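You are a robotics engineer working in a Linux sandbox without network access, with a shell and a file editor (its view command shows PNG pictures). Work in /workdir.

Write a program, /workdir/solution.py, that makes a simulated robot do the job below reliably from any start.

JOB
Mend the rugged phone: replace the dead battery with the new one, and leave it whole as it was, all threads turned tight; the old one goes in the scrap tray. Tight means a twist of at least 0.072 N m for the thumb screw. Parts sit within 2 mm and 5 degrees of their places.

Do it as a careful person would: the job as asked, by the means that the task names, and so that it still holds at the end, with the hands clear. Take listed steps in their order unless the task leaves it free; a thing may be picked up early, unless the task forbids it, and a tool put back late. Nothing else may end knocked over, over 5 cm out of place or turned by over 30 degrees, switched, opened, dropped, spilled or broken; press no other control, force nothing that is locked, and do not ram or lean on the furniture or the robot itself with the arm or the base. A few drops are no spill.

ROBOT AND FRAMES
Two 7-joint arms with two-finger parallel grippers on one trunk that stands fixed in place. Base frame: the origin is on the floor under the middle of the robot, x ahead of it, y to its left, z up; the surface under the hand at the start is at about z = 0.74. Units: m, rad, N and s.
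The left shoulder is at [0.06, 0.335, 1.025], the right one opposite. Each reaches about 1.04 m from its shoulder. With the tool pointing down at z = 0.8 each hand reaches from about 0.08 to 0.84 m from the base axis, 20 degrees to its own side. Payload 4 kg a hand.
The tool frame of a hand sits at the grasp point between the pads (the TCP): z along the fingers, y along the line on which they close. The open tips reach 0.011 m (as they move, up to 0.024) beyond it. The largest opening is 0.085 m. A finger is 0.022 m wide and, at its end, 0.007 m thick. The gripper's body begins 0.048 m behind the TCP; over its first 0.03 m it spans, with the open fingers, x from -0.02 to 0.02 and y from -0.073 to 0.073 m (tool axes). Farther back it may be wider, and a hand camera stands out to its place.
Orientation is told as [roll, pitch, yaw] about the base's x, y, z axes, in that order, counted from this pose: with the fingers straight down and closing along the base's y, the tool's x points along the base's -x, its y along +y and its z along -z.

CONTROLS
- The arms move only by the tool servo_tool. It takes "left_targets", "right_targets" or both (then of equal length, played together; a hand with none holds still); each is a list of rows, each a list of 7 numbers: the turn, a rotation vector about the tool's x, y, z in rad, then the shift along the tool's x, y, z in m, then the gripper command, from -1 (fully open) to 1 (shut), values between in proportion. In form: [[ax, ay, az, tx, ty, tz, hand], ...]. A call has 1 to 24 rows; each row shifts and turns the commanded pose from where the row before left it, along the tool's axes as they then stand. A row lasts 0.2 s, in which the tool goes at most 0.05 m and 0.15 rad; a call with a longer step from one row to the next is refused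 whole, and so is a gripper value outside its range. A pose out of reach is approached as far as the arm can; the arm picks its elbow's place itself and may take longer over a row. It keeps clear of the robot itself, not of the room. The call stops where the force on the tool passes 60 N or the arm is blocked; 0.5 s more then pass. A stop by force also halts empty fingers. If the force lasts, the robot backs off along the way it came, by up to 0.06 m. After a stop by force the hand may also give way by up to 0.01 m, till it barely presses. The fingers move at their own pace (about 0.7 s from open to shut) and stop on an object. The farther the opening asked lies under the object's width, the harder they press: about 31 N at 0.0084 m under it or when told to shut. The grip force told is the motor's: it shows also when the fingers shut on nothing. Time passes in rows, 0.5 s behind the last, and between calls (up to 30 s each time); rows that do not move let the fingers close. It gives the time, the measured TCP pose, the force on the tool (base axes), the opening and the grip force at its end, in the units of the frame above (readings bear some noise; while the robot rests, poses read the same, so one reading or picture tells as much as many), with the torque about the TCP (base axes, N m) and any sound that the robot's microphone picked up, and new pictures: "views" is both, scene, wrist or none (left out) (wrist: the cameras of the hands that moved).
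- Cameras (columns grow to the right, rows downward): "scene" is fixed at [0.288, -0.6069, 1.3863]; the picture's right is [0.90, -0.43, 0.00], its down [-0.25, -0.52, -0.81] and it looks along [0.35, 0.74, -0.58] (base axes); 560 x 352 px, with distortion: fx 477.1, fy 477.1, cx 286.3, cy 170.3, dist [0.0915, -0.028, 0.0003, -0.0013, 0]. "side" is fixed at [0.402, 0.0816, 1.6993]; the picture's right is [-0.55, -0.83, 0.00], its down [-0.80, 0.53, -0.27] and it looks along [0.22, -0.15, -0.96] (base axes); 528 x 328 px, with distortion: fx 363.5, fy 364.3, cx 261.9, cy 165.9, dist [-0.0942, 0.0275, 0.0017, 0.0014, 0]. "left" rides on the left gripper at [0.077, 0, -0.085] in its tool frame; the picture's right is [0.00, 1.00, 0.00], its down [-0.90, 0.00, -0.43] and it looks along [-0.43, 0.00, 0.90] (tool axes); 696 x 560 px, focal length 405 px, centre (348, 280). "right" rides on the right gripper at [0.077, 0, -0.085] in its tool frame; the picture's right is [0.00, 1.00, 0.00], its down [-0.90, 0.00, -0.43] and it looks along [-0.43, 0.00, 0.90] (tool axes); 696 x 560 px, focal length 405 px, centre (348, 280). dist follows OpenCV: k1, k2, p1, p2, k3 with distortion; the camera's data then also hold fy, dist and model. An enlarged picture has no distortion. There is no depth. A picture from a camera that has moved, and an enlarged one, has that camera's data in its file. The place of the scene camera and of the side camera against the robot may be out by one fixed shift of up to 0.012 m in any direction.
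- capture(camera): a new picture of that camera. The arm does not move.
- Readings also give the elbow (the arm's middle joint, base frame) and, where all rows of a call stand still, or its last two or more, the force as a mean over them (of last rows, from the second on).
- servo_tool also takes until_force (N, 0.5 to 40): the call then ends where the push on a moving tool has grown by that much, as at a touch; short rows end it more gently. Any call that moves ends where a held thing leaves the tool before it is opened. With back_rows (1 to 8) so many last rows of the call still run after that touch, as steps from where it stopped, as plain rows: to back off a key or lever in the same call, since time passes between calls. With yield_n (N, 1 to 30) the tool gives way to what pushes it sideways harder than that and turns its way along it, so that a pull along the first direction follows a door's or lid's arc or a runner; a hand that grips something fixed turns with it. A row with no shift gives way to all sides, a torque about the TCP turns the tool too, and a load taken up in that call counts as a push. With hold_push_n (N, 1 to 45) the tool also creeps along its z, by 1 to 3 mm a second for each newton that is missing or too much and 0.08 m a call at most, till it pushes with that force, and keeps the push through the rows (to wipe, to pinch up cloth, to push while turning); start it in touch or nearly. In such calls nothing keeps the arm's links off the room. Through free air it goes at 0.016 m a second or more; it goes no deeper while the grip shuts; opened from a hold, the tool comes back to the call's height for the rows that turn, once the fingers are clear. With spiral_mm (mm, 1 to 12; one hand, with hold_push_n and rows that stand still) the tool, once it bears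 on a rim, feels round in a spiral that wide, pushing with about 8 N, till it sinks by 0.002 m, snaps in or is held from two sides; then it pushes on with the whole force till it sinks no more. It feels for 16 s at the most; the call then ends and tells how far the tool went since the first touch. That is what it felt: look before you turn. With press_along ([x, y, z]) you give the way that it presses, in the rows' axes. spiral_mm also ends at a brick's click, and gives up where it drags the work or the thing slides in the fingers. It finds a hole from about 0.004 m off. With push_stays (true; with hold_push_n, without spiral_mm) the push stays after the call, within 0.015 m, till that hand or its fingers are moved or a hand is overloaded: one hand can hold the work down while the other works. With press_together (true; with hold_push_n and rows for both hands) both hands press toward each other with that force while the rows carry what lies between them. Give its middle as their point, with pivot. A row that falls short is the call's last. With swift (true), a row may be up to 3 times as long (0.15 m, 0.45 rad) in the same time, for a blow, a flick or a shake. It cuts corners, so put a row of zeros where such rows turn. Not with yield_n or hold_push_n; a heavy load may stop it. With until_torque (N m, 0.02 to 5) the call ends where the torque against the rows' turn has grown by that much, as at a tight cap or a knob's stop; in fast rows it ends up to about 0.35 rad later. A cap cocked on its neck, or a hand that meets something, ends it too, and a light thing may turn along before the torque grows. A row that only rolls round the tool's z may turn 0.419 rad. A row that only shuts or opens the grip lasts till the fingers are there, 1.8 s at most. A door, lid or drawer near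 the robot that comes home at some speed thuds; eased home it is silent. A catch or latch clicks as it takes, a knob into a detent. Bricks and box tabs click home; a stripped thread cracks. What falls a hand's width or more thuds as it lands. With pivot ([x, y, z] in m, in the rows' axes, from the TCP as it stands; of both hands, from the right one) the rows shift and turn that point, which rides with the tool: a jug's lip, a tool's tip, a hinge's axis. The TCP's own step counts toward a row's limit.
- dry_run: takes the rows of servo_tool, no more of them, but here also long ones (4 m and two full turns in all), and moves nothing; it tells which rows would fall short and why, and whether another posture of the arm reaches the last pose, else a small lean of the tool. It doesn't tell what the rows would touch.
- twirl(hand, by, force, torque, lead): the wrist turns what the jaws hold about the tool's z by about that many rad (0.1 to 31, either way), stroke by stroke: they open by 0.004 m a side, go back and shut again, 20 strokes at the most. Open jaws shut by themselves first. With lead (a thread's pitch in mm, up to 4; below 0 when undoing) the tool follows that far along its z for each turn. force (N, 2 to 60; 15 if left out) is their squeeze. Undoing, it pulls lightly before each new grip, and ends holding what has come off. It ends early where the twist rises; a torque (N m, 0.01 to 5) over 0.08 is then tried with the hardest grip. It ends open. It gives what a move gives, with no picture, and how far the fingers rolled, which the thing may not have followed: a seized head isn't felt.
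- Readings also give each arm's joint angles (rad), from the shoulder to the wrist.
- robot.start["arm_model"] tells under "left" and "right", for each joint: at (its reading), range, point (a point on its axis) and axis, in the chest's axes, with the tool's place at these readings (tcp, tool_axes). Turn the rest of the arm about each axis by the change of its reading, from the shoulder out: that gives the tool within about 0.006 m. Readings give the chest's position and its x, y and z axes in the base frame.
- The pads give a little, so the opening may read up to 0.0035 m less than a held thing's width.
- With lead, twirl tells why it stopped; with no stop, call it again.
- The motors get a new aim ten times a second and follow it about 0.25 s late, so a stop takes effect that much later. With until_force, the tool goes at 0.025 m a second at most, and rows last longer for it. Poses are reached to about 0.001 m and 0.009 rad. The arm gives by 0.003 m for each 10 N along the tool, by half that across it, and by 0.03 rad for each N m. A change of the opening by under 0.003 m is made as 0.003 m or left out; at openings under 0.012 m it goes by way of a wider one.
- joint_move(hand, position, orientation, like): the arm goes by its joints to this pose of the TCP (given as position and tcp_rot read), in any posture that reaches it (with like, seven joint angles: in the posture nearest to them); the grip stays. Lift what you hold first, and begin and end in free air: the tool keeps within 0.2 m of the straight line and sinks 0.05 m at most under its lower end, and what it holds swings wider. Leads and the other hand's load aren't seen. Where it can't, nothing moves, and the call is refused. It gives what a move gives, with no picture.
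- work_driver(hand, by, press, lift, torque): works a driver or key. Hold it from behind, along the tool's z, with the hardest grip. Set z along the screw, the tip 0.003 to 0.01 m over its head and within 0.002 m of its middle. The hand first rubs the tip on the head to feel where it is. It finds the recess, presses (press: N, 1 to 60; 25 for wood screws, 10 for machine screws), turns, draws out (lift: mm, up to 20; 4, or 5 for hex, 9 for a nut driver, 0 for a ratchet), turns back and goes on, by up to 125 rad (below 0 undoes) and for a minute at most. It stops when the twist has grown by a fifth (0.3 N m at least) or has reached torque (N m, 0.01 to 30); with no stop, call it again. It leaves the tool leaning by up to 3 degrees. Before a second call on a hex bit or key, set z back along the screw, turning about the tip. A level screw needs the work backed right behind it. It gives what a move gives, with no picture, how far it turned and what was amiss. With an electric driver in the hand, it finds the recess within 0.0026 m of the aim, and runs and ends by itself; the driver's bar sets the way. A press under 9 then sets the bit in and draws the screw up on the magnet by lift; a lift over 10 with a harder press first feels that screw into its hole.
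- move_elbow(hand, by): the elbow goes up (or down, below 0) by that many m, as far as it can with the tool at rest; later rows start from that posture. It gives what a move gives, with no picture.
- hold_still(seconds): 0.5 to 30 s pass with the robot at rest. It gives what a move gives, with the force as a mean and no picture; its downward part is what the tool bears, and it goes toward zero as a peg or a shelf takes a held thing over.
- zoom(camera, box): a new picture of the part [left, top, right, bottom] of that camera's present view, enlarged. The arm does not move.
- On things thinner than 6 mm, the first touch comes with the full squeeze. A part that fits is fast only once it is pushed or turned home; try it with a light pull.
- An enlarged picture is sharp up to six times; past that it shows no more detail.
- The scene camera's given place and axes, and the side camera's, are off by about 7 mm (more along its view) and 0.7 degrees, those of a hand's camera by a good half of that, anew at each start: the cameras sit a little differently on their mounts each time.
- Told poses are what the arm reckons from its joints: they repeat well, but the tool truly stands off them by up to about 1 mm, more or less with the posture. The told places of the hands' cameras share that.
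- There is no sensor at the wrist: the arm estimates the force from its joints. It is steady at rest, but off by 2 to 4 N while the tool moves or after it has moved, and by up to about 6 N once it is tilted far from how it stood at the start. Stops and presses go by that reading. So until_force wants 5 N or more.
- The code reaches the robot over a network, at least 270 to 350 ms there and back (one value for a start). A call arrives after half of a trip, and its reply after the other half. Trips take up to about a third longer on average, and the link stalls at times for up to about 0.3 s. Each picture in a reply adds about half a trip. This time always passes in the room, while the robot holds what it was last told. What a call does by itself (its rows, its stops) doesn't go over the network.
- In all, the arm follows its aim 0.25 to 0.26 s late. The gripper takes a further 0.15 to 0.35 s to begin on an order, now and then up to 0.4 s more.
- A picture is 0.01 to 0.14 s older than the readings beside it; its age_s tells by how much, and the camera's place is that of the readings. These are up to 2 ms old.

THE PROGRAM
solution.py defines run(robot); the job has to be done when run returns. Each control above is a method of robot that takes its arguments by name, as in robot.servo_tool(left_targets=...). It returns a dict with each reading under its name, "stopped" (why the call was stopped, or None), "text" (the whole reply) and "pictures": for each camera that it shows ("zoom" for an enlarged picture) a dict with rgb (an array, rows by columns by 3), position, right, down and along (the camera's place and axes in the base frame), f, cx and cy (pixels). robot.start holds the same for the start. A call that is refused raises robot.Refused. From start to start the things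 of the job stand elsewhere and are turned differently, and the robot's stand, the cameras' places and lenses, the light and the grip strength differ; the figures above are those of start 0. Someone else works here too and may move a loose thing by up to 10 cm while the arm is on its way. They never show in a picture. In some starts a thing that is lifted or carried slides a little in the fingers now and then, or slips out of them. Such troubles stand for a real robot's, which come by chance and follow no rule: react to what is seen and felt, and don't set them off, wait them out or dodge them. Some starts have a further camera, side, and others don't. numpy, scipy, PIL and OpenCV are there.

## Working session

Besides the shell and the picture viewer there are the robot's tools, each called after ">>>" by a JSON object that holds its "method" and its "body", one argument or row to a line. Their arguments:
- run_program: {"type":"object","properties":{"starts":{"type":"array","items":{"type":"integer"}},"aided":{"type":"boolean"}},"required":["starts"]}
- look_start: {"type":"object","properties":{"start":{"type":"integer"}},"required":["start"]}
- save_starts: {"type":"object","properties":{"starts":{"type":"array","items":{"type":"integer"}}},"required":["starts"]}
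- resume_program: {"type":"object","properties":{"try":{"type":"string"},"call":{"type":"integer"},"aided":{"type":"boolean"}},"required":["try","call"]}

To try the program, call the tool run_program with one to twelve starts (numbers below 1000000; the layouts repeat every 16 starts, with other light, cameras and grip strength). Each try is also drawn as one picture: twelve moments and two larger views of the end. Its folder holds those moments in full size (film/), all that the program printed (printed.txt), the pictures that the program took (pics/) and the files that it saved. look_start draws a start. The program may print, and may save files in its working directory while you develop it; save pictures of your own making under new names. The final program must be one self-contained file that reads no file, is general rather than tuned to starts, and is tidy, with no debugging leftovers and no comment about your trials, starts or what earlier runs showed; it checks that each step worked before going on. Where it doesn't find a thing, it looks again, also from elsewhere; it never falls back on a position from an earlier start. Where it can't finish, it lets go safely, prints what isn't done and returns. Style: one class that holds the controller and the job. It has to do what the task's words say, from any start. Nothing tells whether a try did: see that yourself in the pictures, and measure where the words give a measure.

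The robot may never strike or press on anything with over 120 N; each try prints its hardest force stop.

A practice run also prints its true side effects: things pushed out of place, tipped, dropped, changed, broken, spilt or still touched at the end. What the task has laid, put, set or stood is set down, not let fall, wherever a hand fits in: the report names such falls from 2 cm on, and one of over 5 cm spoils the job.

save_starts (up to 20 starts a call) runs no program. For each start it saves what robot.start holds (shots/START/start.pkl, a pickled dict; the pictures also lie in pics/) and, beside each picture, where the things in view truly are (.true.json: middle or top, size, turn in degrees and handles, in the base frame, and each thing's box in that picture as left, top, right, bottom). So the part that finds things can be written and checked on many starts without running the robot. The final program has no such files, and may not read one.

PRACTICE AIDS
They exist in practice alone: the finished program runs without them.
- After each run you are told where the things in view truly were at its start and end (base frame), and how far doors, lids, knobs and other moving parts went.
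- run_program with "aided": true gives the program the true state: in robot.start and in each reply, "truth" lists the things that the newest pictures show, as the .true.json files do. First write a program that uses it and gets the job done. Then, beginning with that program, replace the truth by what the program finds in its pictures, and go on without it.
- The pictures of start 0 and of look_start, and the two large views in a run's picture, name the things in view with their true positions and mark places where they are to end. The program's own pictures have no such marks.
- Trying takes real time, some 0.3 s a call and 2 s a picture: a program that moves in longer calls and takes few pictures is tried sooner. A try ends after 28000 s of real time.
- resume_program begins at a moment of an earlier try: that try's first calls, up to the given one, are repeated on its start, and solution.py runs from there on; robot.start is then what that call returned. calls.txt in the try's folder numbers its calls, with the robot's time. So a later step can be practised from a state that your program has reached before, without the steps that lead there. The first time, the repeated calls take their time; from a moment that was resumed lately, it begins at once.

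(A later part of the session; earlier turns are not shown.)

```bash
cd /workdir; ls; wc -l job.py; sed -n 1,420p job.py
```

```text
__pycache__
cal0.py
cal1.py
ed.py
fix0.npy
fix1.npy
fix2.npy
fix4.npy
fix7.npy
fix8.npy
fixA1.npy
geo.py
geo2.py
harness.py
ik.py
job.py
job_v1.py
job_v2.py
job_v3.py
lib.py
m_scene.png
m_side.png
mont.py
off.py
pics
runs
shots
show_truth.py
solution.py
start0
summ.sh
t1.py
t2.py
t3.py
t4.py
t5.py
t6.py
t7.py
t8.py
t9.py
tri.py
v.png
v2.png
vis.py
vt.py
981 job.py
"""Replace the battery of a rugged phone that lies in a jig.

The right hand does the work and looks with its own camera; the left hand holds the phone
down while the clips are pulled. The two thumb screws stay standing in the cover.

A hand's stance is (x, y, z, yaw, lean, roll): the point between its shut fingertips, its heading
(the way its camera looks), and how far its wrist is tipped toward that heading and sideways.
A part's frame lies in the middle of its top face. The phone's frame lies in the middle of
the bay, level with the rim, with x toward the phone's lenses.
"""
from collections import namedtuple

import cv2
import numpy as np
from scipy.optimize import least_squares
from scipy.spatial.transform import Rotation

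PI = np.pi
View = namedtuple('View', 'rgb camera focal centre')
Part = namedtuple('Part', 'name size colour outline marks seat turn depth entry')


class Trouble(Exception):
    """A step has not worked."""


# ---------------------------------------------------------------------------- geometry

def frame(x=0.0, y=0.0, z=0.0, yaw=0.0, pitch=0.0, roll=0.0):
    pose = np.eye(4)
    pose[:3, :3] = Rotation.from_euler('xyz', [roll, pitch, yaw]).as_matrix()
    pose[:3, 3] = x, y, z
    return pose


def placed(pose, points):
    return np.asarray(points, float) @ pose[:3, :3].T + pose[:3, 3]


def heading(pose):
    return np.arctan2(pose[1, 0], pose[0, 0])


def tilt(pose):
    return np.arccos(min(1.0, pose[2, 2]))


def nearest_angle(angle, near, period=2 * PI):
    return angle - period * np.round((angle - near) / period)


def stance_at(point, yaw, lean=0.0):
    return np.array([*point, yaw, lean, 0.0])


def stance_of(pose, near_yaw):
    roll, lean, yaw = Rotation.from_matrix(pose[:3, :3]).as_euler('xyz')
    return np.array([*pose[:3, 3], nearest_angle(yaw, near_yaw), lean, roll])


def up(height, normal=(0, 0, 1)):
    """The change of a stance that lifts it by a height, upright or along a normal."""
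    return np.r_[height * np.array(normal), 0.0, 0.0, 0.0]


# ---------------------------------------------------------------------------- the robot

TIP = 0.024                         # from the TCP to the shut fingertips
TOOL = frame(z=TIP, pitch=PI)       # the tool's frame in the hand's frame
SHOULDER = np.array([0.06, -0.335, 1.025])
WRIST, REACH = 0.3335, 0.716        # fingertips to wrist; right shoulder to wrist at the most
CAMERA = frame(-0.077, 0, 0.109, PI / 2, 0, PI - 0.4454)   # right, down and along, in the hand's frame
WIDE = 0.085
LEFT_REST, RIGHT_READY = stance_at((0.38, 0.28, 1.03), 2.1), stance_at((0.48, -0.22, 1.02), -0.2)
LEFT_RESTING = [0.2, 0.1, 0, 1.8, 0, 1.3, 0.8]                  # joint angles
LEFT_HOLDING = [0.35, 0.85, 0, 2.1, 0.6, -0.95, -0.1]           # elbow in, clear of the wall
RIGHT_WORKING = [-0.3, 0.5, -0.95, 1.45, 0.42, 1.42, 2.3]       # elbow out, the wrist free to roll


def tip_rise(opening, lean=0.0):
    """How far the fingers' lowest corner stands above the stance's point."""
    rise = np.interp(opening, [0.016, 0.03, 0.045, 0.055, 0.065, 0.075, 0.085],
                     [0.0, 0.0007, 0.0026, 0.0043, 0.0066, 0.0096, 0.0133])
    return rise * np.cos(lean) - 0.011 * abs(np.sin(lean))


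def stretch(stance):
    return np.linalg.norm(placed(frame(*stance), [0, 0, WRIST]) - SHOULDER)


def bearing(point):
    return np.arctan2(point[1] - SHOULDER[1], point[0] - SHOULDER[0])


def within_reach(point, yaw):
    """The most upright stance at a point that the right arm reaches."""
    side = -1 if np.cos(yaw - bearing(point)) > 0 else 1
    stances = [stance_at(point, yaw, side * lean) for lean in np.arange(0, 0.7, 0.02)]
    return next((s for s in stances if stretch(s) <= REACH), min(stances, key=stretch))


def drawn_in(stance):
    """A stance, pulled level toward the right shoulder as far as the arm's reach needs."""
    wrist = placed(frame(*stance), [0, 0, WRIST]) - SHOULDER
    excess = max(0.0, 1 - np.sqrt(REACH ** 2 - wrist[2] ** 2) / np.linalg.norm(wrist[:2]))
    return stance - np.r_[excess * wrist[:2], 0, 0, 0, 0]


def roll_range(point):
    """The headings between which the right wrist rolls freely over a point."""
    return bearing(point) - 5.75, bearing(point) - 0.15


def line(start, goal, step, turn=0.14):
    """Stances from start (left out) to goal, at most a step and a turn apart."""
    change = goal - start
    count = max((np.linalg.norm(change[:3]) + TIP * np.linalg.norm(change[4:])) / step, np.linalg.norm(change[3:]) / turn)
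    return list(np.linspace(start, goal, int(count) + 2)[1:])


def stroke_on(axis):
    """The stances of one stroke round an upright screw, by rising heading; the tips end at axis."""
    strokes = []
    for lean in (0, 0.2, 0.25, 0.3, 0.35, 0.4, 0.45):
        aside = 0.005 if lean else 0.0
        stances = [stance_at(axis - [aside * np.cos(yaw), aside * np.sin(yaw), tip_rise(HEAD, lean)], yaw, lean)
                   for yaw in np.arange(*roll_range(axis), 0.147 if lean else 0.399)]
        strokes.append([stance for stance in stances if stretch(stance + up(0.004)) <= REACH])
        if len(strokes[-1]) >= 15:
            break
    return max(strokes, key=len)


# ---------------------------------------------------------------------------- the things

def box_edge(x, z, length, width, tone):
    """Rows of point, outward normal and tone: the mix of R, G and B that falls outward."""
    rows = []
    for nx, ny, half, run in ((1, 0, length, width), (-1, 0, length, width),
                              (0, 1, width, length), (0, -1, width, length)):
        for t in np.linspace(0.0012 - run / 2, run / 2 - 0.0012, int(run / 0.002) + 1):
            rows.append([x + nx * half / 2 - ny * t, ny * half / 2 + nx * t, z, nx, ny, 0, *tone])
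    return np.array(rows)


def ring_edge(x, z, radius, tone):
    return np.array([[x + radius * np.cos(a), radius * np.sin(a), z, np.cos(a), np.sin(a), 0, *tone]
                     for a in np.arange(20) * PI / 10])


SCREW_X, HEAD, HEAD_HEIGHT, PITCH = 0.0591, 0.016, 0.009, 0.0007
THREAD, TURNS = 0.0035, 6.2         # how far a freed screw stands out; the turns that free it, with some to spare
TIGHT = 0.1                         # the twist at which a screw is taken to be tight
CARRY = 0.019                       # of the fingertips over the phone's rim, with a part in the hand
MAT_Z, TABLE_Z = -0.0255, -0.0295   # below the phone's rim
NOMINAL_RIM = 0.769
LEVEL = 0.06                        # the tilt up to which a part counts as lying flat
STRIPES = np.vstack([box_edge(0.011 * i, 0.0008, 0.004, 0.04, (-1, 0, 0)) for i in range(-3, 4)])
OPEN_PHONE = np.vstack([ring_edge(SCREW_X, 0, 0.0025, (0, 0, -1)), ring_edge(-SCREW_X, 0, 0.0025, (0, 0, -1)),
                        box_edge(0, 0, 0.1068, 0.0468, (0, 0, -1))])
SCREW_HOLE = ring_edge(0, 0, 0.0025, (0, 0, -1))
BRACKET_EDGE = box_edge(0, 0, 0.0118, 0.0539, (0.7, 0.3, 0))
CONNECTOR_EDGE = box_edge(0, 0, 0.0359, 0.0149, (1, -0.3, -0.7))
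COVER_EDGE = np.vstack([STRIPES, box_edge(0, 0, 0.134, 0.058, (1, 0, -1))])
NEW_LABEL = box_edge(-0.0173, 0.0002, 0.0105, 0.0355, (1, 0, 0))
DEAD_LABEL = box_edge(-0.0173, 0.0002, 0.0105, 0.0355, (1, -1, 0))

# marks: the edges that show best; seat: x and z in the phone's frame; turn: the hand's heading against the
# part's; depth: of the fingertips below the top face; entry: the height over the seat where it can first catch.
COVER = Part('cover', (0.134, 0.058, 0.0109), 'orange', COVER_EDGE, COVER_EDGE, (0, 0.0053), -PI, 0.0045, 0.0063)
BRACKET = Part('bracket', (0.012, 0.054, 0.005), 'white', BRACKET_EDGE, BRACKET_EDGE,
               (-0.012, -0.0005), -1.5 * PI, 0.0042, 0.0058)
CONNECTOR = Part('connector', (0.036, 0.015, 0.008), 'warm', CONNECTOR_EDGE, CONNECTOR_EDGE,
                 (0.0281, -0.0005), -PI, 0.0043, 0.004)
NEW_BATTERY = Part('new battery', (0.054, 0.045, 0.007), 'green',
                   np.vstack([NEW_LABEL, box_edge(0, 0, 0.054, 0.045, (-0.3, 1, -0.5))]), NEW_LABEL,
                   (-0.008, -0.0056), -0.5 * PI, 0.0045, 0.013)
DEAD_BATTERY = NEW_BATTERY._replace(
    name='dead battery', colour='grey', marks=DEAD_LABEL,
    outline=np.vstack([DEAD_LABEL, DEAD_LABEL, box_edge(0, 0, 0.054, 0.045, (-0.7, 0, -0.3))]))
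TRAY = Part('scrap tray', (0.11, 0.13, 0.026), 'red', *[None] * 6)
MAT = Part('mat', (0.216, 0.216, 0.004), 'blue', *[None] * 6)
CLIPS = (BRACKET.name, CONNECTOR.name)
BATTERIES = (DEAD_BATTERY.name, NEW_BATTERY.name)
SEARCH = 0.00065 * np.array([(0, 0), (0, -1), (0, 1), (-1, 0), (1, 0), (-1, -1), (1, 1), (1, -1), (-1, 1), (0, 0),
                             (0, -2), (0, 2), (-2, 0), (2, 0), (-1, -2), (1, 2), (1, -2), (-1, 2)])


# ---------------------------------------------------------------------------- seeing

def project(view, points):
    local = (points - view.camera[:3, 3]) @ view.camera[:3, :3]
    return view.centre + view.focal * local[..., :2] / np.maximum(local[..., 2:], 1e-3)


def sample(image, pixels, outside=0):
    pixels = np.clip(pixels, -1e4, 1e4).astype(np.float32)
    return cv2.remap(image, pixels[..., 0], pixels[..., 1], cv2.INTER_LINEAR, borderValue=outside)


def ground_grid(centre, half, z, step=0.002):
    offsets = np.arange(-half, half + step / 2, step)
    x, y = np.meshgrid(centre[0] + offsets, centre[1] + offsets, indexing='ij')
    return np.stack([x, y, np.full_like(x, z)], -1)


def colour_map(rgb, colour):
    """1 where the picture has the colour, -1 where it has another, 0 where it is too dark to tell."""
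    r, g, b = cv2.GaussianBlur(rgb, (0, 0), 1.0).transpose(2, 0, 1)
    value = np.maximum(np.maximum(r, g), b)
    light = np.percentile(value[::8, ::8], 75)
    mask = {'orange': (g < 0.82 * r) & (b < 0.62 * r) & (g - b > 0.14 * r),
            'warm': (g < 0.88 * r) & (b < 0.8 * r) & (g - b > 0.04 * r),
            'grey': (np.minimum(r, b) > 0.78 * value) & (value < 0.72 * light),
            'red': (g < 0.62 * r) & (g - b < 0.12 * r),
            'green': (g > 1.2 * r) & (g > 1.08 * b),
            'blue': (b > 1.15 * g) & (b > 1.5 * r),
            'white': (b > 0.88 * r) & (r > 0.72 * b) & (r > 0.7 * light),
            'table': (r > 0.85 * g) & (g > 0.8 * r) & (b < g) & (b > 0.6 * g) & (g > 0.45 * light)}[colour]
    return np.where(mask & (value > 0.2 * light), 1, np.where(value > 0.4 * light, -1, 0)).astype(np.float32)


def inside(points, pose, length, width):
    local = (points - pose[:3, 3]) @ pose[:3, :3]
    return (abs(local[..., 0]) <= length / 2) & (abs(local[..., 1]) <= width / 2)


def spot(view, part, centre, half, z, count=1):
    """The best matches of a part's coloured top at height z, as (score, pose)."""
    length, width = part.size[:2]
    grid = ground_grid(centre, half + length / 2, z)
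    colours = sample(colour_map(view.rgb, part.colour), project(view, grid))
    stencil = ground_grid((0, 0), 0.002 * np.ceil(np.hypot(length, width) / 0.004 + 6), 0)
    yaws = np.arange(-15, 15) * PI / 30
    scores = []
    for yaw in yaws:
        core = inside(stencil, frame(yaw=yaw), length, width).astype(np.float32)
        band = inside(stencil, frame(yaw=yaw), length + 0.02, width + 0.02) - core
        scores.append(cv2.filter2D(colours, -1, core / core.sum(), borderType=cv2.BORDER_CONSTANT)
                      - cv2.filter2D(colours.clip(0), -1, band / band.sum(), borderType=cv2.BORDER_CONSTANT))
    scores = np.array(scores)
    matches = []
    for _ in range(count):
        k, i, j = np.unravel_index(scores.argmax(), scores.shape)
        matches.append((scores[k, i, j], frame(*grid[i, j], yaws[k])))
        scores[:, np.linalg.norm(grid - grid[i, j], axis=-1) < max(length, width) / 2] = -1
    return matches


def image_normals(view, outline, pose):
    points, outward = placed(pose, outline[:, :3]), outline[:, 3:6] @ pose[:3, :3].T
    pixels = project(view, points)
    along = project(view, points + 1e-4 * np.cross(pose[:3, 2], outward)) - pixels
    normals = along[:, ::-1] * [1, -1] / np.linalg.norm(along, axis=1, keepdims=True)
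    return pixels, normals * np.sign(((project(view, points + 1e-4 * outward) - pixels) * normals).sum(1))[:, None]


def snap(view, outline, pose, span, turn=0.06):
    """Shifts and turns a pose in its own plane to where the outline meets the most edges."""
    soft = cv2.GaussianBlur(view.rgb, (0, 0), 1.2)
    shifts = ground_grid((0, 0), span, 0, 0.0008).reshape(-1, 1, 3)
    best = []
    for yaw in np.linspace(-turn, turn, 2 * int(np.ceil(turn / 0.03)) + 1):
        turned = pose @ frame(yaw=yaw)
        normals = image_normals(view, outline, turned)[1]
        pixels = project(view, placed(turned, outline[:, :3] + shifts))
        fall = ((sample(soft, pixels - 1.5 * normals) - sample(soft, pixels + 1.5 * normals)) * outline[:, 6:]).sum(-1)
        score = (fall / (abs(fall) + 20)).mean(1)
        best.append((score.max(), turned @ frame(*shifts[score.argmax(), 0])))
    return max(best, key=lambda match: match[0])[1]


def find_edges(view, outline, pose, reach):
    """For each outline point: the edge near it in the picture, its normal, and whether it is clear."""
    pixels, normals = image_normals(view, outline, pose)
    steps = np.arange(-reach - 1.5, reach + 1.6, 0.5)
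    line = pixels[:, None] + steps[:, None] * normals[:, None]
    profile = sum(sample(view.rgb, line + side * normals[:, None, ::-1] * [1, -1]) for side in (-1, 0, 1)) / 3
    profile = (profile * outline[:, None, 6:]).sum(-1)
    fall = profile[:, :-4] - profile[:, 4:]
    rows, peak = np.arange(len(fall)), fall[:, 1:-1].argmax(1) + 1
    before, top, after = fall[rows, peak - 1], fall[rows, peak], fall[rows, peak + 1]
    offset = steps[peak + 2] + 0.25 * np.clip((before - after) / np.minimum(before - 2 * top + after, -1e-6), -2, 2)
    in_view = (pixels > 8).all(1) & (pixels < np.array(view.rgb.shape[1::-1]) - 8).all(1)
    return pixels + offset[:, None] * normals, normals, in_view & (top > 7) & (top >= before) & (top >= after)


def misfit(view, outline, pose, edges):
    pixels, normals, clear = edges
    return ((project(view, placed(pose, outline[:, :3])) - pixels) * normals).sum(1)[clear]


FLAT = np.array([3e-3, 3e-3, 1e-6, 0.1, 1e-5, 1e-5])
LYING = np.array([5e-3, 5e-3, 5e-3, 0.1, 1e-5, 1e-5])
FREE = np.array([5e-3, 5e-3, 5e-3, 0.1, 0.1, 0.1])


def fit(view, outline, start, slack):
    """The pose that lays an outline on its edges, and the share of the outline that then agrees."""
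    change = np.zeros(6)
    for reach in (3.5, 2.5, 2):
        edges = find_edges(view, outline, start @ frame(*change * slack), reach)
        change = least_squares(lambda c: np.r_[misfit(view, outline, start @ frame(*c * slack), edges), 0.5 * c],
                               change, loss='cauchy', f_scale=0.5, max_nfev=25).x
    pose = start @ frame(*change * slack)
    return pose, (abs(misfit(view, outline, pose, edges)) < 1).sum() / len(outline)


def match(view, part, rough):
    """Fits a part from a rough pose: lying flat, unless a tilt explains the picture clearly better."""
    level = frame(*rough[:3, 3], heading(rough))
    flat = fit(view, part.outline, snap(view, part.outline, level, 0.005), LYING)
    starts = [flat[0], snap(view, part.outline, rough, 0.003, 0)]
    if 0.3 < flat[1] < 0.8:
        starts += [snap(view, part.outline, flat[0] @ frame(0, 0, 0, 0, *slope), 0.004, 0.03)
                   for slope in ((0.35, 0), (-0.35, 0), (0, 0.35), (0, -0.35))]
    tilted = max((fit(view, part.outline, start, FREE) for start in starts), key=lambda found: found[1])
    return tilted if tilted[1] > flat[1] + 0.1 else flat


def recognise(view, part, near, half):
    """Finds a part at the height of a pose and up to a distance from it; gives its pose, or None."""
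    found = [match(view, part, near)]
    for score, patch in spot(view, part, near[:3, 3], half, near[2, 3], count=3):
        if score > 0.25 and max(share for _, share in found) < 0.9:
            yaw = nearest_angle(heading(patch), heading(near), PI)
            found += [match(view, part, frame(*patch[:3, 3], yaw + way))
                      for way in ((0,) if part.marks is part.outline else np.arange(4) * PI / 2)]
    pose, share = max(found, key=lambda fitted: fitted[1])
    return pose if share > 0.6 else None


def slide_along(view, marks, pose, direction):
    """How far a part lies off a pose in one direction, by the edges that face that way; None if unseen."""
    marks = marks[marks[:, 3:6] @ pose[:3, :3].T @ direction > 0.9]
    shifts = np.arange(-0.0045, 0.0045, 0.00005)
    points = placed(pose, marks[:, :3]) + shifts[:, None, None] * direction
    soft = cv2.GaussianBlur(view.rgb, (0, 0), 1.0)
    inner, outer = (sample(soft, project(view, points + side * direction)) for side in (-0.0004, 0.0004))
    fall = ((inner - outer) * marks[:, 6:]).sum(-1).mean(1)
    return shifts[fall.argmax()] if fall.max() > 8 else None


def free_spots(view, centre, half, z, size, colour, count):
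    """Separate places of a given size where nothing lies; those of the colour and near the centre first."""
    grid = ground_grid(centre, half, z)
    pixels = project(view, grid)
    soft = cv2.GaussianBlur(np.log(view.rgb + 20), (0, 0), 1.5)
    slope = np.hypot(*np.gradient(soft, axis=(0, 1))).max(-1).astype(np.float32)
    ground = np.maximum(colour_map(view.rgb, 'blue'), colour_map(view.rgb, 'table'))
    taken = (sample(slope, pixels, 1) > 0.03) | (sample(ground, pixels) < 0.5)
    other = sample(colour_map(view.rgb, colour), pixels) < 0.5
    window = (int(size[1] / 0.002), int(size[0] / 0.002))
    cost = (cv2.blur(30 * taken + 0.3 * other, window, borderType=cv2.BORDER_REPLICATE)
            + np.linalg.norm(grid[..., :2] - centre[:2], axis=-1))
    spots = []
    for _ in range(count):
        spots.append(grid[np.unravel_index(cost.argmin(), cost.shape)])
        cost[(abs(grid - spots[-1])[..., :2] < 0.85 * np.array(size)).all(-1)] = np.inf
    return spots


def corrected(view, fix):
    return view._replace(camera=view.camera @ frame(*fix))


def calibrate(views, poses, z):
    """The hand camera's mounting error and the cover's pose, from views of its stripes at height z."""
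    scale = np.array([1e-3] * 3 + [3e-3] * 3 + [1e-3, 1e-3, 3e-3, 1e-4])
    edges = [find_edges(view, STRIPES, pose, 2) for view, pose in zip(views, poses)]

    def unpack(unknowns):
        values = unknowns * scale
        outline = STRIPES + np.pad(STRIPES[:, 3:6] * values[9], ((0, 0), (0, 6)))
        return values[:6], frame(*poses[-1][:2, 3] + values[6:8], z, heading(poses[-1]) + values[8]), outline

    def errors(unknowns):
        fix, cover, outline = unpack(unknowns)
        return [misfit(corrected(view, fix), outline, cover, found) for view, found in zip(views, edges)]

    solved = least_squares(lambda unknowns: np.concatenate(errors(unknowns) + [0.1 * unknowns[:6]]),
                           np.zeros(10), loss='soft_l1', f_scale=0.3).x
    return *unpack(solved)[:2], max(np.median(abs(error)) for error in errors(solved))


# ---------------------------------------------------------------------------- the job

class Mender:
    """The controller and the job."""

    def __init__(self, robot):
        self.robot, self.reply = robot, robot.start
        self.opening = {'left': WIDE, 'right': WIDE}
        self.stance, self.aim = {}, {}
        for hand in self.opening:
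            self.follow(hand)
        self.camera_fix = np.zeros(6)
        self.phone = frame(0.64, -0.05, NOMINAL_RIM)
        self.places = {}            # where each thing was last seen or put
        self.spots = []             # free places to put things down
        self.load = None            # the part in the right hand
        self.held = None            # its pose in the hand's frame
        self.holding_phone = False
        self.undone = {1: 0.0, -1: 0.0}   # turns, for the far and the near screw
        self.head_top = {}          # of each screw when it is tight
        self.snapped = False

    # ------------------------------------------------------------------------ moving

    def hand_pose(self, hand='right'):
        roll, pitch, yaw = self.reply[hand + '_tcp_rot']
        return frame(*self.reply[hand + '_position'], yaw, pitch, roll) @ frame(z=-TIP)

    def follow(self, hand):
        """Goes on from where the hand really is."""
        pose = self.hand_pose(hand)
        self.aim[hand] = pose @ TOOL
        self.stance[hand] = stance_of(pose, np.mean(roll_range(pose[:3, 3])) if hand == 'right' else 1.0)

    def play(self, steps, hand='right', **options):
```

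```bash
cd /workdir; sed -n 420,760p job.py
```

```text
    def play(self, steps, hand='right', **options):
        """Runs (stance, opening) pairs as rows; tells whether the arm got through them all."""
        for first in range(0, len(steps), 24):
            batch, rows = steps[first:first + 24], []
            path = np.array([self.stance[hand]] + [stance for stance, _ in batch])
            for stance, opening in batch:
                change = np.linalg.inv(self.aim[hand]) @ frame(*stance) @ TOOL
                row = np.r_[Rotation.from_matrix(change[:3, :3]).as_rotvec(), change[:3, 3]]
                row = np.where(abs(row) < [3e-4] * 3 + [1e-4] * 3, 0, row.round(4))
                change[:3, :3], change[:3, 3] = Rotation.from_rotvec(row[:3]).as_matrix(), row[3:]
                self.aim[hand] = self.aim[hand] @ change
                rows.append([*row.tolist(), float(np.clip(1 - 2 * opening / WIDE, -1, 1))])
            self.stance[hand], self.opening[hand] = batch[-1]
            self.reply = self.robot.servo_tool(**{hand + '_targets': rows}, **options)
            self.snapped |= any(text.startswith('heard') and 'snap' in text for text in self.reply['text'].splitlines())
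            stopped = self.reply['stopped'] or ('out of reach' if 'out of reach' in self.reply['text'] else '')
            if stopped:
                self.follow(hand)
            if "row's line" in stopped:
                way = np.linspace(path[:-1], path[1:], 200).reshape(-1, 6)
                self.stance[hand] = way[np.linalg.norm((way - self.stance[hand]) * np.repeat([1, 0.2], 3), axis=1).argmin()]
                self.aim[hand] = frame(*self.stance[hand]) @ TOOL
            if self.load and ('left the tool' in stopped or self.reply['right_width'] < self.opening['right'] + 0.004):
                self.lose_load()
            if stopped:
                return False
        return True

    def trim(self, share):
        """Lets the next rows make up for a share of the right hand's level error."""
        self.aim['right'][:2, 3] += share * (self.reply['right_position'] - self.aim['right'][:3, 3])[:2]

    def move(self, *path, hand='right', opening=None, step=0.04, turn=0.14, **options):
        """Goes through stances in straight lines, and comes to rest at each."""
        opening = self.opening[hand] if opening is None else opening
        stances = []
        for start, goal in zip((self.stance[hand], *path), path):
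            if abs(goal - start).max() > 1e-4 or goal is path[-1]:
                stances += line(start, goal, step, turn) + [goal]
        if hand == 'right':
            stances = [drawn_in(stance) for stance in stances]
        return self.play([(stance, opening) for stance in stances], hand, **options)

    def travel(self, goal, opening=None, exact=True):
        """Takes the right hand to a stance by a way that clears the things on the table."""
        clear = self.phone[2, 3] + (CARRY if self.load else 0.035)
        here = self.stance['right']
        path = [here + up(max(0, clear - here[2])), goal + up(max(0, clear - goal[2])), goal]
        pace = {} if self.load else dict(step=0.05, turn=0.42, swift=True)
        if not self.move(*path, opening=opening, **pace) and (exact or self.reply['stopped']):
            raise Trouble('the right hand did not get through: ' + (self.reply['stopped'] or 'out of reach'))
        self.aim['right'][:3, 3] += 0.4 * (self.reply['right_position'] - self.aim['right'][:3, 3])

    def swing(self, hand, stance, posture):
        """Takes a hand to a stance by its joints, into a given posture."""
        self.reply = self.robot.joint_move(hand=hand, position=(frame(*stance) @ TOOL)[:3, 3].tolist(),
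                                           orientation=[0.0, float(stance[4]), float(stance[3])], like=posture)
        self.follow(hand)
        if self.reply['stopped']:
            raise Trouble(f'the {hand} hand did not get through: ' + self.reply['stopped'])

    def rise(self, height, step=0.004, hand='right'):
        return self.move(self.stance[hand] + up(height), hand=hand, step=step)

    def grip(self, opening, hand='right'):
        self.play([(self.stance[hand], opening)], hand)
        return self.reply[hand + '_width']

    def touch(self, target, normal=(0, 0, 1), hand='right'):
        """Lowers the hand onto something that should stop it at a point; gives how high above that it ends."""
        gap = np.inf
        for _ in range(4):
            here = self.stance[hand]
            goal = here + up((target - here[:3]) @ normal - 0.009, normal)
            free = self.play([(stance, self.opening[hand]) for stance in line(here, goal, 0.0018)], hand, until_force=6)
            before, gap = gap, (self.hand_pose(hand)[:3, 3] - target) @ normal
            if free or gap < 0.001 or gap > before - 0.0004:
                break
        return gap

    def feel(self, point, yaw=-PI, push=False):
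        """The height at which the shut fingertips meet something near a point."""
        stance = within_reach(point + [0, 0, 0.012], yaw) + up(-0.012)
        stance[:3] -= 0.008 * np.sign(stance[4]) * frame(yaw=yaw)[:3, 0] + [0, 0, tip_rise(0, stance[4])]
        self.travel(stance + up(0.007), 0.0)
        self.touch(stance[:3])
        if push:
            self.push()
        height = point[2] + self.hand_pose()[2, 3] - stance[2]
        self.rise(0.01)
        return height

    def push(self):
        """Pushes down firmly on what the right hand touches, and eases off again."""
        self.move(self.stance['right'] + up(-0.027), step=0.002, until_force=32)
        self.rise(self.hand_pose()[2, 3] - self.stance['right'][2])

    # ------------------------------------------------------------------------ looking

    def picture(self):
        shot = self.robot.capture(camera='right')['pictures']['right']
        return corrected(View(np.asarray(shot['rgb'], np.float32), self.hand_pose() @ CAMERA, shot['f'],
                              np.array([shot['cx'], shot['cy']]) - 0.5), self.camera_fix)

    def look(self, point, yaw, height=0.15):
        """A picture of a point, from the empty right hand's camera at a height above it."""
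        hand = point + placed(frame(yaw=yaw), CAMERA[:3, 2] * height / CAMERA[2, 2] - CAMERA[:3, 3])
        hand[2] = max(hand[2], self.phone[2, 3] + 0.015)
        self.travel(stance_at(hand, yaw), WIDE, exact=False)
        return self.picture()

    def sweep(self, centre, z):
        """Wide views of a place and then of its surroundings, each with the point that it is aimed at."""
        for dx, dy in ((0, 0), (-0.05, -0.15), (-0.05, 0.15), (-0.2, -0.05), (-0.15, -0.3), (-0.2, 0.2)):
            point = np.array([centre[0] + dx, centre[1] + dy, z])
            yield self.look(point, bearing(point) - 0.4, 0.3), point

    def grasp_yaw(self, pose, turn):
        low, high = roll_range(pose[:3, 3])
        return nearest_angle(heading(pose) + turn, np.clip(turn, low + PI / 2, high - PI / 2), PI)

    def measure(self, part, guess):
        """A close look at a part near where it should be; gives its pose, or None."""
        view = self.look(guess[:3, 3], self.grasp_yaw(guess, part.turn))
        pose, share = fit(view, part.marks, snap(view, part.marks, guess, 0.004), FLAT)
        return pose if share > 0.85 else recognise(view, part, guess, 0.05)

    def seek(self, part, centre):
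        """Seeks a part on the table and on the phone."""
        self.free_phone()
        rim = self.phone[2, 3]
        for view, point in self.sweep(centre, rim + MAT_Z):
            for around, half, z in ((point, 0.2, rim + MAT_Z + part.size[2]), (self.phone[:3, 3], 0.12, rim + 0.004)):
                rough = recognise(view, part, frame(*around[:2], z, heading(self.phone)), half)
                if rough is not None and abs(rough[2, 3] - z) < 0.025 and rough[0, 3] < self.phone[0, 3] + 0.14:
                    pose = self.measure(part, rough)
                    if pose is not None:
                        return pose
        raise Trouble(f'the {part.name} was not found')

    def find(self, part):
        """A part's pose, by a close look where it was last or else by a search."""
        guess = self.places[part.name]
        pose = None if np.isnan(guess[2, 3]) else self.measure(part, guess)
        self.places[part.name] = self.seek(part, guess[:3, 3]) if pose is None else pose
        return self.places[part.name]

    def place_of(self, part):
        """Where a part was last seen or put; one that has been lost is sought."""
        return self.find(part) if np.isnan(self.places[part.name][2, 3]) else self.places[part.name]

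    def find_area(self, area, z):
        """The pose of the mat or the tray, from a view that is aimed at it."""
        guess = self.places.get(area.name, self.phone)
        for view, point in self.sweep(guess[:3, 3], z):
            score, pose = spot(view, area, point, 0.25, z)[0]
            if score > 0.25 and np.linalg.norm(pose[:2, 3] - point[:2]) > 0.04:
                point = pose[:3, 3]
                score, pose = spot(self.look(point, bearing(point) - 0.4, 0.3), area, point, 0.1, z)[0]
            if score > 0.35:
                self.places[area.name] = pose
                return pose
        raise Trouble(f'the {area.name} was not found')

    def choose_spots(self, part):
        """Looks for free places for a part: on the mat, or for the cover on the table before it."""
        centre, size, colour = self.places[MAT.name][:3, 3], (0.07, 0.07), 'blue'
        if part is COVER:
            centre, size, colour = centre + [-0.19, 0.04, TABLE_Z - MAT_Z], (0.16, 0.11), 'table'
        view = self.look(centre, bearing(centre) - 0.4, 0.26)
        self.spots = free_spots(view, centre, 0.17, centre[2], size, colour, 3)

    def measure_phone(self, yaw):
        """Measures the open phone by its bay and its screw holes; gives the picture."""
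        for turn in (0, 0.4, -0.4):
            view = self.look(self.phone[:3, 3], yaw + turn)
            pose, share = fit(view, OPEN_PHONE, snap(view, OPEN_PHONE, self.phone, 0.002, 0.03), FLAT)
            if share > 0.45:
                self.phone = pose
                return view
        raise Trouble('the open phone was not seen in its jig')

    def hole_spacing(self):
        """How far apart the phone's screw holes seem to be; farther when the phone has been raised."""
        view = self.picture()
        far, near = (fit(view, SCREW_HOLE, snap(view, SCREW_HOLE, self.phone @ frame(x), 0.006, 0), FLAT)[0]
                     for x in (SCREW_X, -SCREW_X))
        return np.linalg.norm(far[:3, 3] - near[:3, 3])

    def seat_of(self, part):
        return self.phone @ frame(part.seat[0], 0, part.seat[1])

    def in_seat(self, part, pose, within=0.003):
        return np.linalg.norm(pose[:3, 3] - self.seat_of(part)[:3, 3]) < within and tilt(pose) < 2 * LEVEL

    def on_phone(self, pose):
        return inside(pose[:3, 3], self.phone, 0.2, 0.11)

    def load_offset(self):
        """How far the held part lies off its assumed place along the hand's x; None if it isn't seen."""
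        hand = self.hand_pose()
        return slide_along(self.picture(), self.load.marks, hand @ self.held, hand[:3, 0])

    # ------------------------------------------------------------------------ handling

    def take(self, part, pose, turn, aside=0.0):
        """Grips a part and lifts it a little; tells whether the fingers got hold of it."""
        yaw, rim = self.grasp_yaw(pose, turn), self.phone[2, 3]
        width = part.size[1] if abs(np.cos(turn)) > 0.5 else part.size[0]
        opening, seated, flat, lean = width + 0.009, self.in_seat(part, pose), tilt(pose) < LEVEL, 0.0
        if flat or seated:
            pose = frame(*pose[:2, 3], (self.seat_of(part) if seated else pose)[2, 3], heading(pose))
            lean = max((within_reach([*place[:2, 3], rim + 0.02], yaw)[4] for place in (pose, self.seat_of(part))), key=abs)
        grasp = frame(yaw=yaw - heading(pose)) @ frame(aside, pitch=lean)
        top, normal = stance_of(pose @ grasp, yaw), pose[:3, 2]
        ready = top + up(0.007 - tip_rise(opening, lean), normal)
        above = max(0.0, rim + 0.006 - pose[2, 3] - 0.007) + (0.0 if flat else 0.02)
        self.travel(ready + up(above), opening)
        if above < 0.002 or self.move(ready, step=0.005, until_force=8) or self.stance['right'][2] < ready[2] + 0.002:
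            gap = self.touch(top[:3] - (part.size[2] + tip_rise(opening, lean)) * normal, normal)
            if flat and not seated and abs(gap) < 0.004:
                sight = placed(frame(yaw=self.grasp_yaw(pose, part.turn)), CAMERA[:3, 2])
                pose[:3, 3] += sight * gap / sight[2]
                top, gap = stance_of(pose @ grasp, yaw), 0.0
            depth = min(part.depth, part.size[2] - gap - 0.0007)
            if depth > 0.0025:
                self.move(top + up(-depth - tip_rise(width, lean), normal), step=0.002)
                if abs(self.grip(width - 0.009) - width) < 0.003:
                    self.lift(part, pose, grasp)
                    return True
                self.grip(opening)
        self.rise(0.012)
        return False

    def lift(self, part, pose, grasp):
        """Notes how a gripped part sits in the hand, lifts it clear and, if it lay tilted, holds it level."""
        x, _, z = placed(np.linalg.inv(self.hand_pose()), pose[:3, 3])
        self.load, self.held = part, np.linalg.inv(grasp)
        self.held[:3, 3] = x, 0, z
        self.held[0, 3] += self.load_offset() or 0.0
        caught = part.name in BATTERIES and self.in_seat(part, pose) and not self.ease_out(part, pose)
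        start = self.hand_pose()[2, 3]
        while self.hand_pose()[2, 3] < start + 0.005:
            if caught or self.stance['right'][2] > start + 0.025 or not self.rise(0.008, 0.002):
                self.release()
                raise Trouble(f'the {part.name} did not come along')
        if tilt(pose) > LEVEL:
            self.rise(max(0.0, self.phone[2, 3] + CARRY - self.stance['right'][2]), 0.01)
            self.move(stance_at(self.stance['right'][:3], self.stance['right'][3]))

    def ease_out(self, part, pose):
        """Raises a gripped battery past the lip of the bay; tells whether it got there and the phone stayed down."""
        seat, spacing, start = self.seat_of(part), self.hole_spacing(), self.hand_pose()[2, 3]
        middle = self.stance['right'] + np.r_[(seat - pose)[:2, 3], 0, heading(seat) - heading(pose), 0, 0]
        for aside in (0, 0.0008, -0.0008, 0.0016, -0.0016):
            stance = middle + np.r_[aside * seat[:3, 1], 0, 0, 0]
            self.move(stance, stance + up(0.005), step=0.002)
            if self.hand_pose()[2, 3] > start + 0.003 and self.hole_spacing() < spacing + 0.001:
                return True
            self.move(stance, step=0.002)
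        return False

    def shift(self, part):
        """Takes a part by whichever sides can be gripped, and lays it on a free place."""
        turns = [part.turn] if part is COVER else [part.turn, part.turn + PI / 2]
        if not any(self.take(part, self.find(part), turn, aside) for aside in (0, 0.008, -0.008) for turn in turns):
            raise Trouble(f'the {part.name} could not be gripped')
        self.put_down()

    def fetch(self, part):
        """Takes a part by its proper sides; one that lies badly is first moved to a free place."""
        pose = self.find(part)
        for _ in range(3):
            if tilt(pose) < LEVEL:
                if self.take(part, pose, part.turn):
                    if not self.on_phone(pose):
                        self.spots = [pose[:3, 3] - [0, 0, part.size[2]]] + self.spots
                    return
                missed, pose = pose, self.find(part)
                if np.linalg.norm(pose[:2, 3] - missed[:2, 3]) > 0.003:
                    continue
            self.choose_spots(part)
            self.shift(part)
            pose = self.find(part)
        raise Trouble(f'the {part.name} could not be gripped')

    def stance_for(self, pose):
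        """The stance that brings the held part to a pose."""
        return stance_of(pose @ np.linalg.inv(self.held), -PI + 0.4)

    def carry_over(self, stance):
        self.travel(stance + up(self.phone[2, 3] + CARRY - stance[2]))

    def lose_load(self):
        part, self.load = self.load, None
        self.places[part.name] = frame(*self.hand_pose()[:2, 3], np.nan)
        raise Trouble(f'the {part.name} slipped out of the fingers')

    def release(self):
        if self.load:
            self.places[self.load.name], self.load = self.hand_pose() @ self.held, None
        self.grip(min(WIDE, self.reply['right_width'] + 0.008))
        self.rise(0.012)

    def put_down(self):
        """Sets the held part down on the first of the chosen places that proves to be free."""
        for point in self.spots:
            stance = self.stance_for(frame(*point[:2], point[2] + self.load.size[2], heading(self.phone)))
            stance[3] = nearest_angle(stance[3], self.stance['right'][3], PI if self.on_phone(self.hand_pose()) else 2 * PI)
            self.carry_over(stance)
            self.move(stance + up(0.014))
            if self.touch(stance[:3]) < 0.0055:
                break
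        self.release()

    def insert(self, part):
        """Lowers the held part into its seat, and tries round about it where it meets an edge."""
        self.carry_over(self.stance_for(self.seat_of(part)))
        for number, offset in enumerate(SEARCH):
            stance = self.stance_for(self.seat_of(part) @ frame(*offset))
            self.move(stance + up(part.entry + 0.002), step=0.004)
            self.trim(0.6)
            if number % 3 == 0:
                slid = self.load_offset()
                if slid is None or abs(slid) > 0.0005:
                    raise Trouble(f'the {part.name} has slid in the fingers')
            if self.touch(stance[:3]) < 0.0022 + 0.0001 * number:
                if part.name in CLIPS:
                    self.push()
                if part.name not in CLIPS or self.snapped or self.hand_pose()[2, 3] < stance[2] + 0.0007:
                    return
            self.trim(0.3)
        raise Trouble(f'the {part.name} did not go into its place')

    def stand_aside(self):
        if self.on_phone(self.hand_pose()):
            self.travel(stance_at(self.phone[:3, 3] + [-0.02, -0.17, 0.05], self.stance['right'][3]))

    def hold_phone(self):
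        """The left hand holds the phone down in its jig, leaning out of the right hand's way."""
        if self.holding_phone:
```

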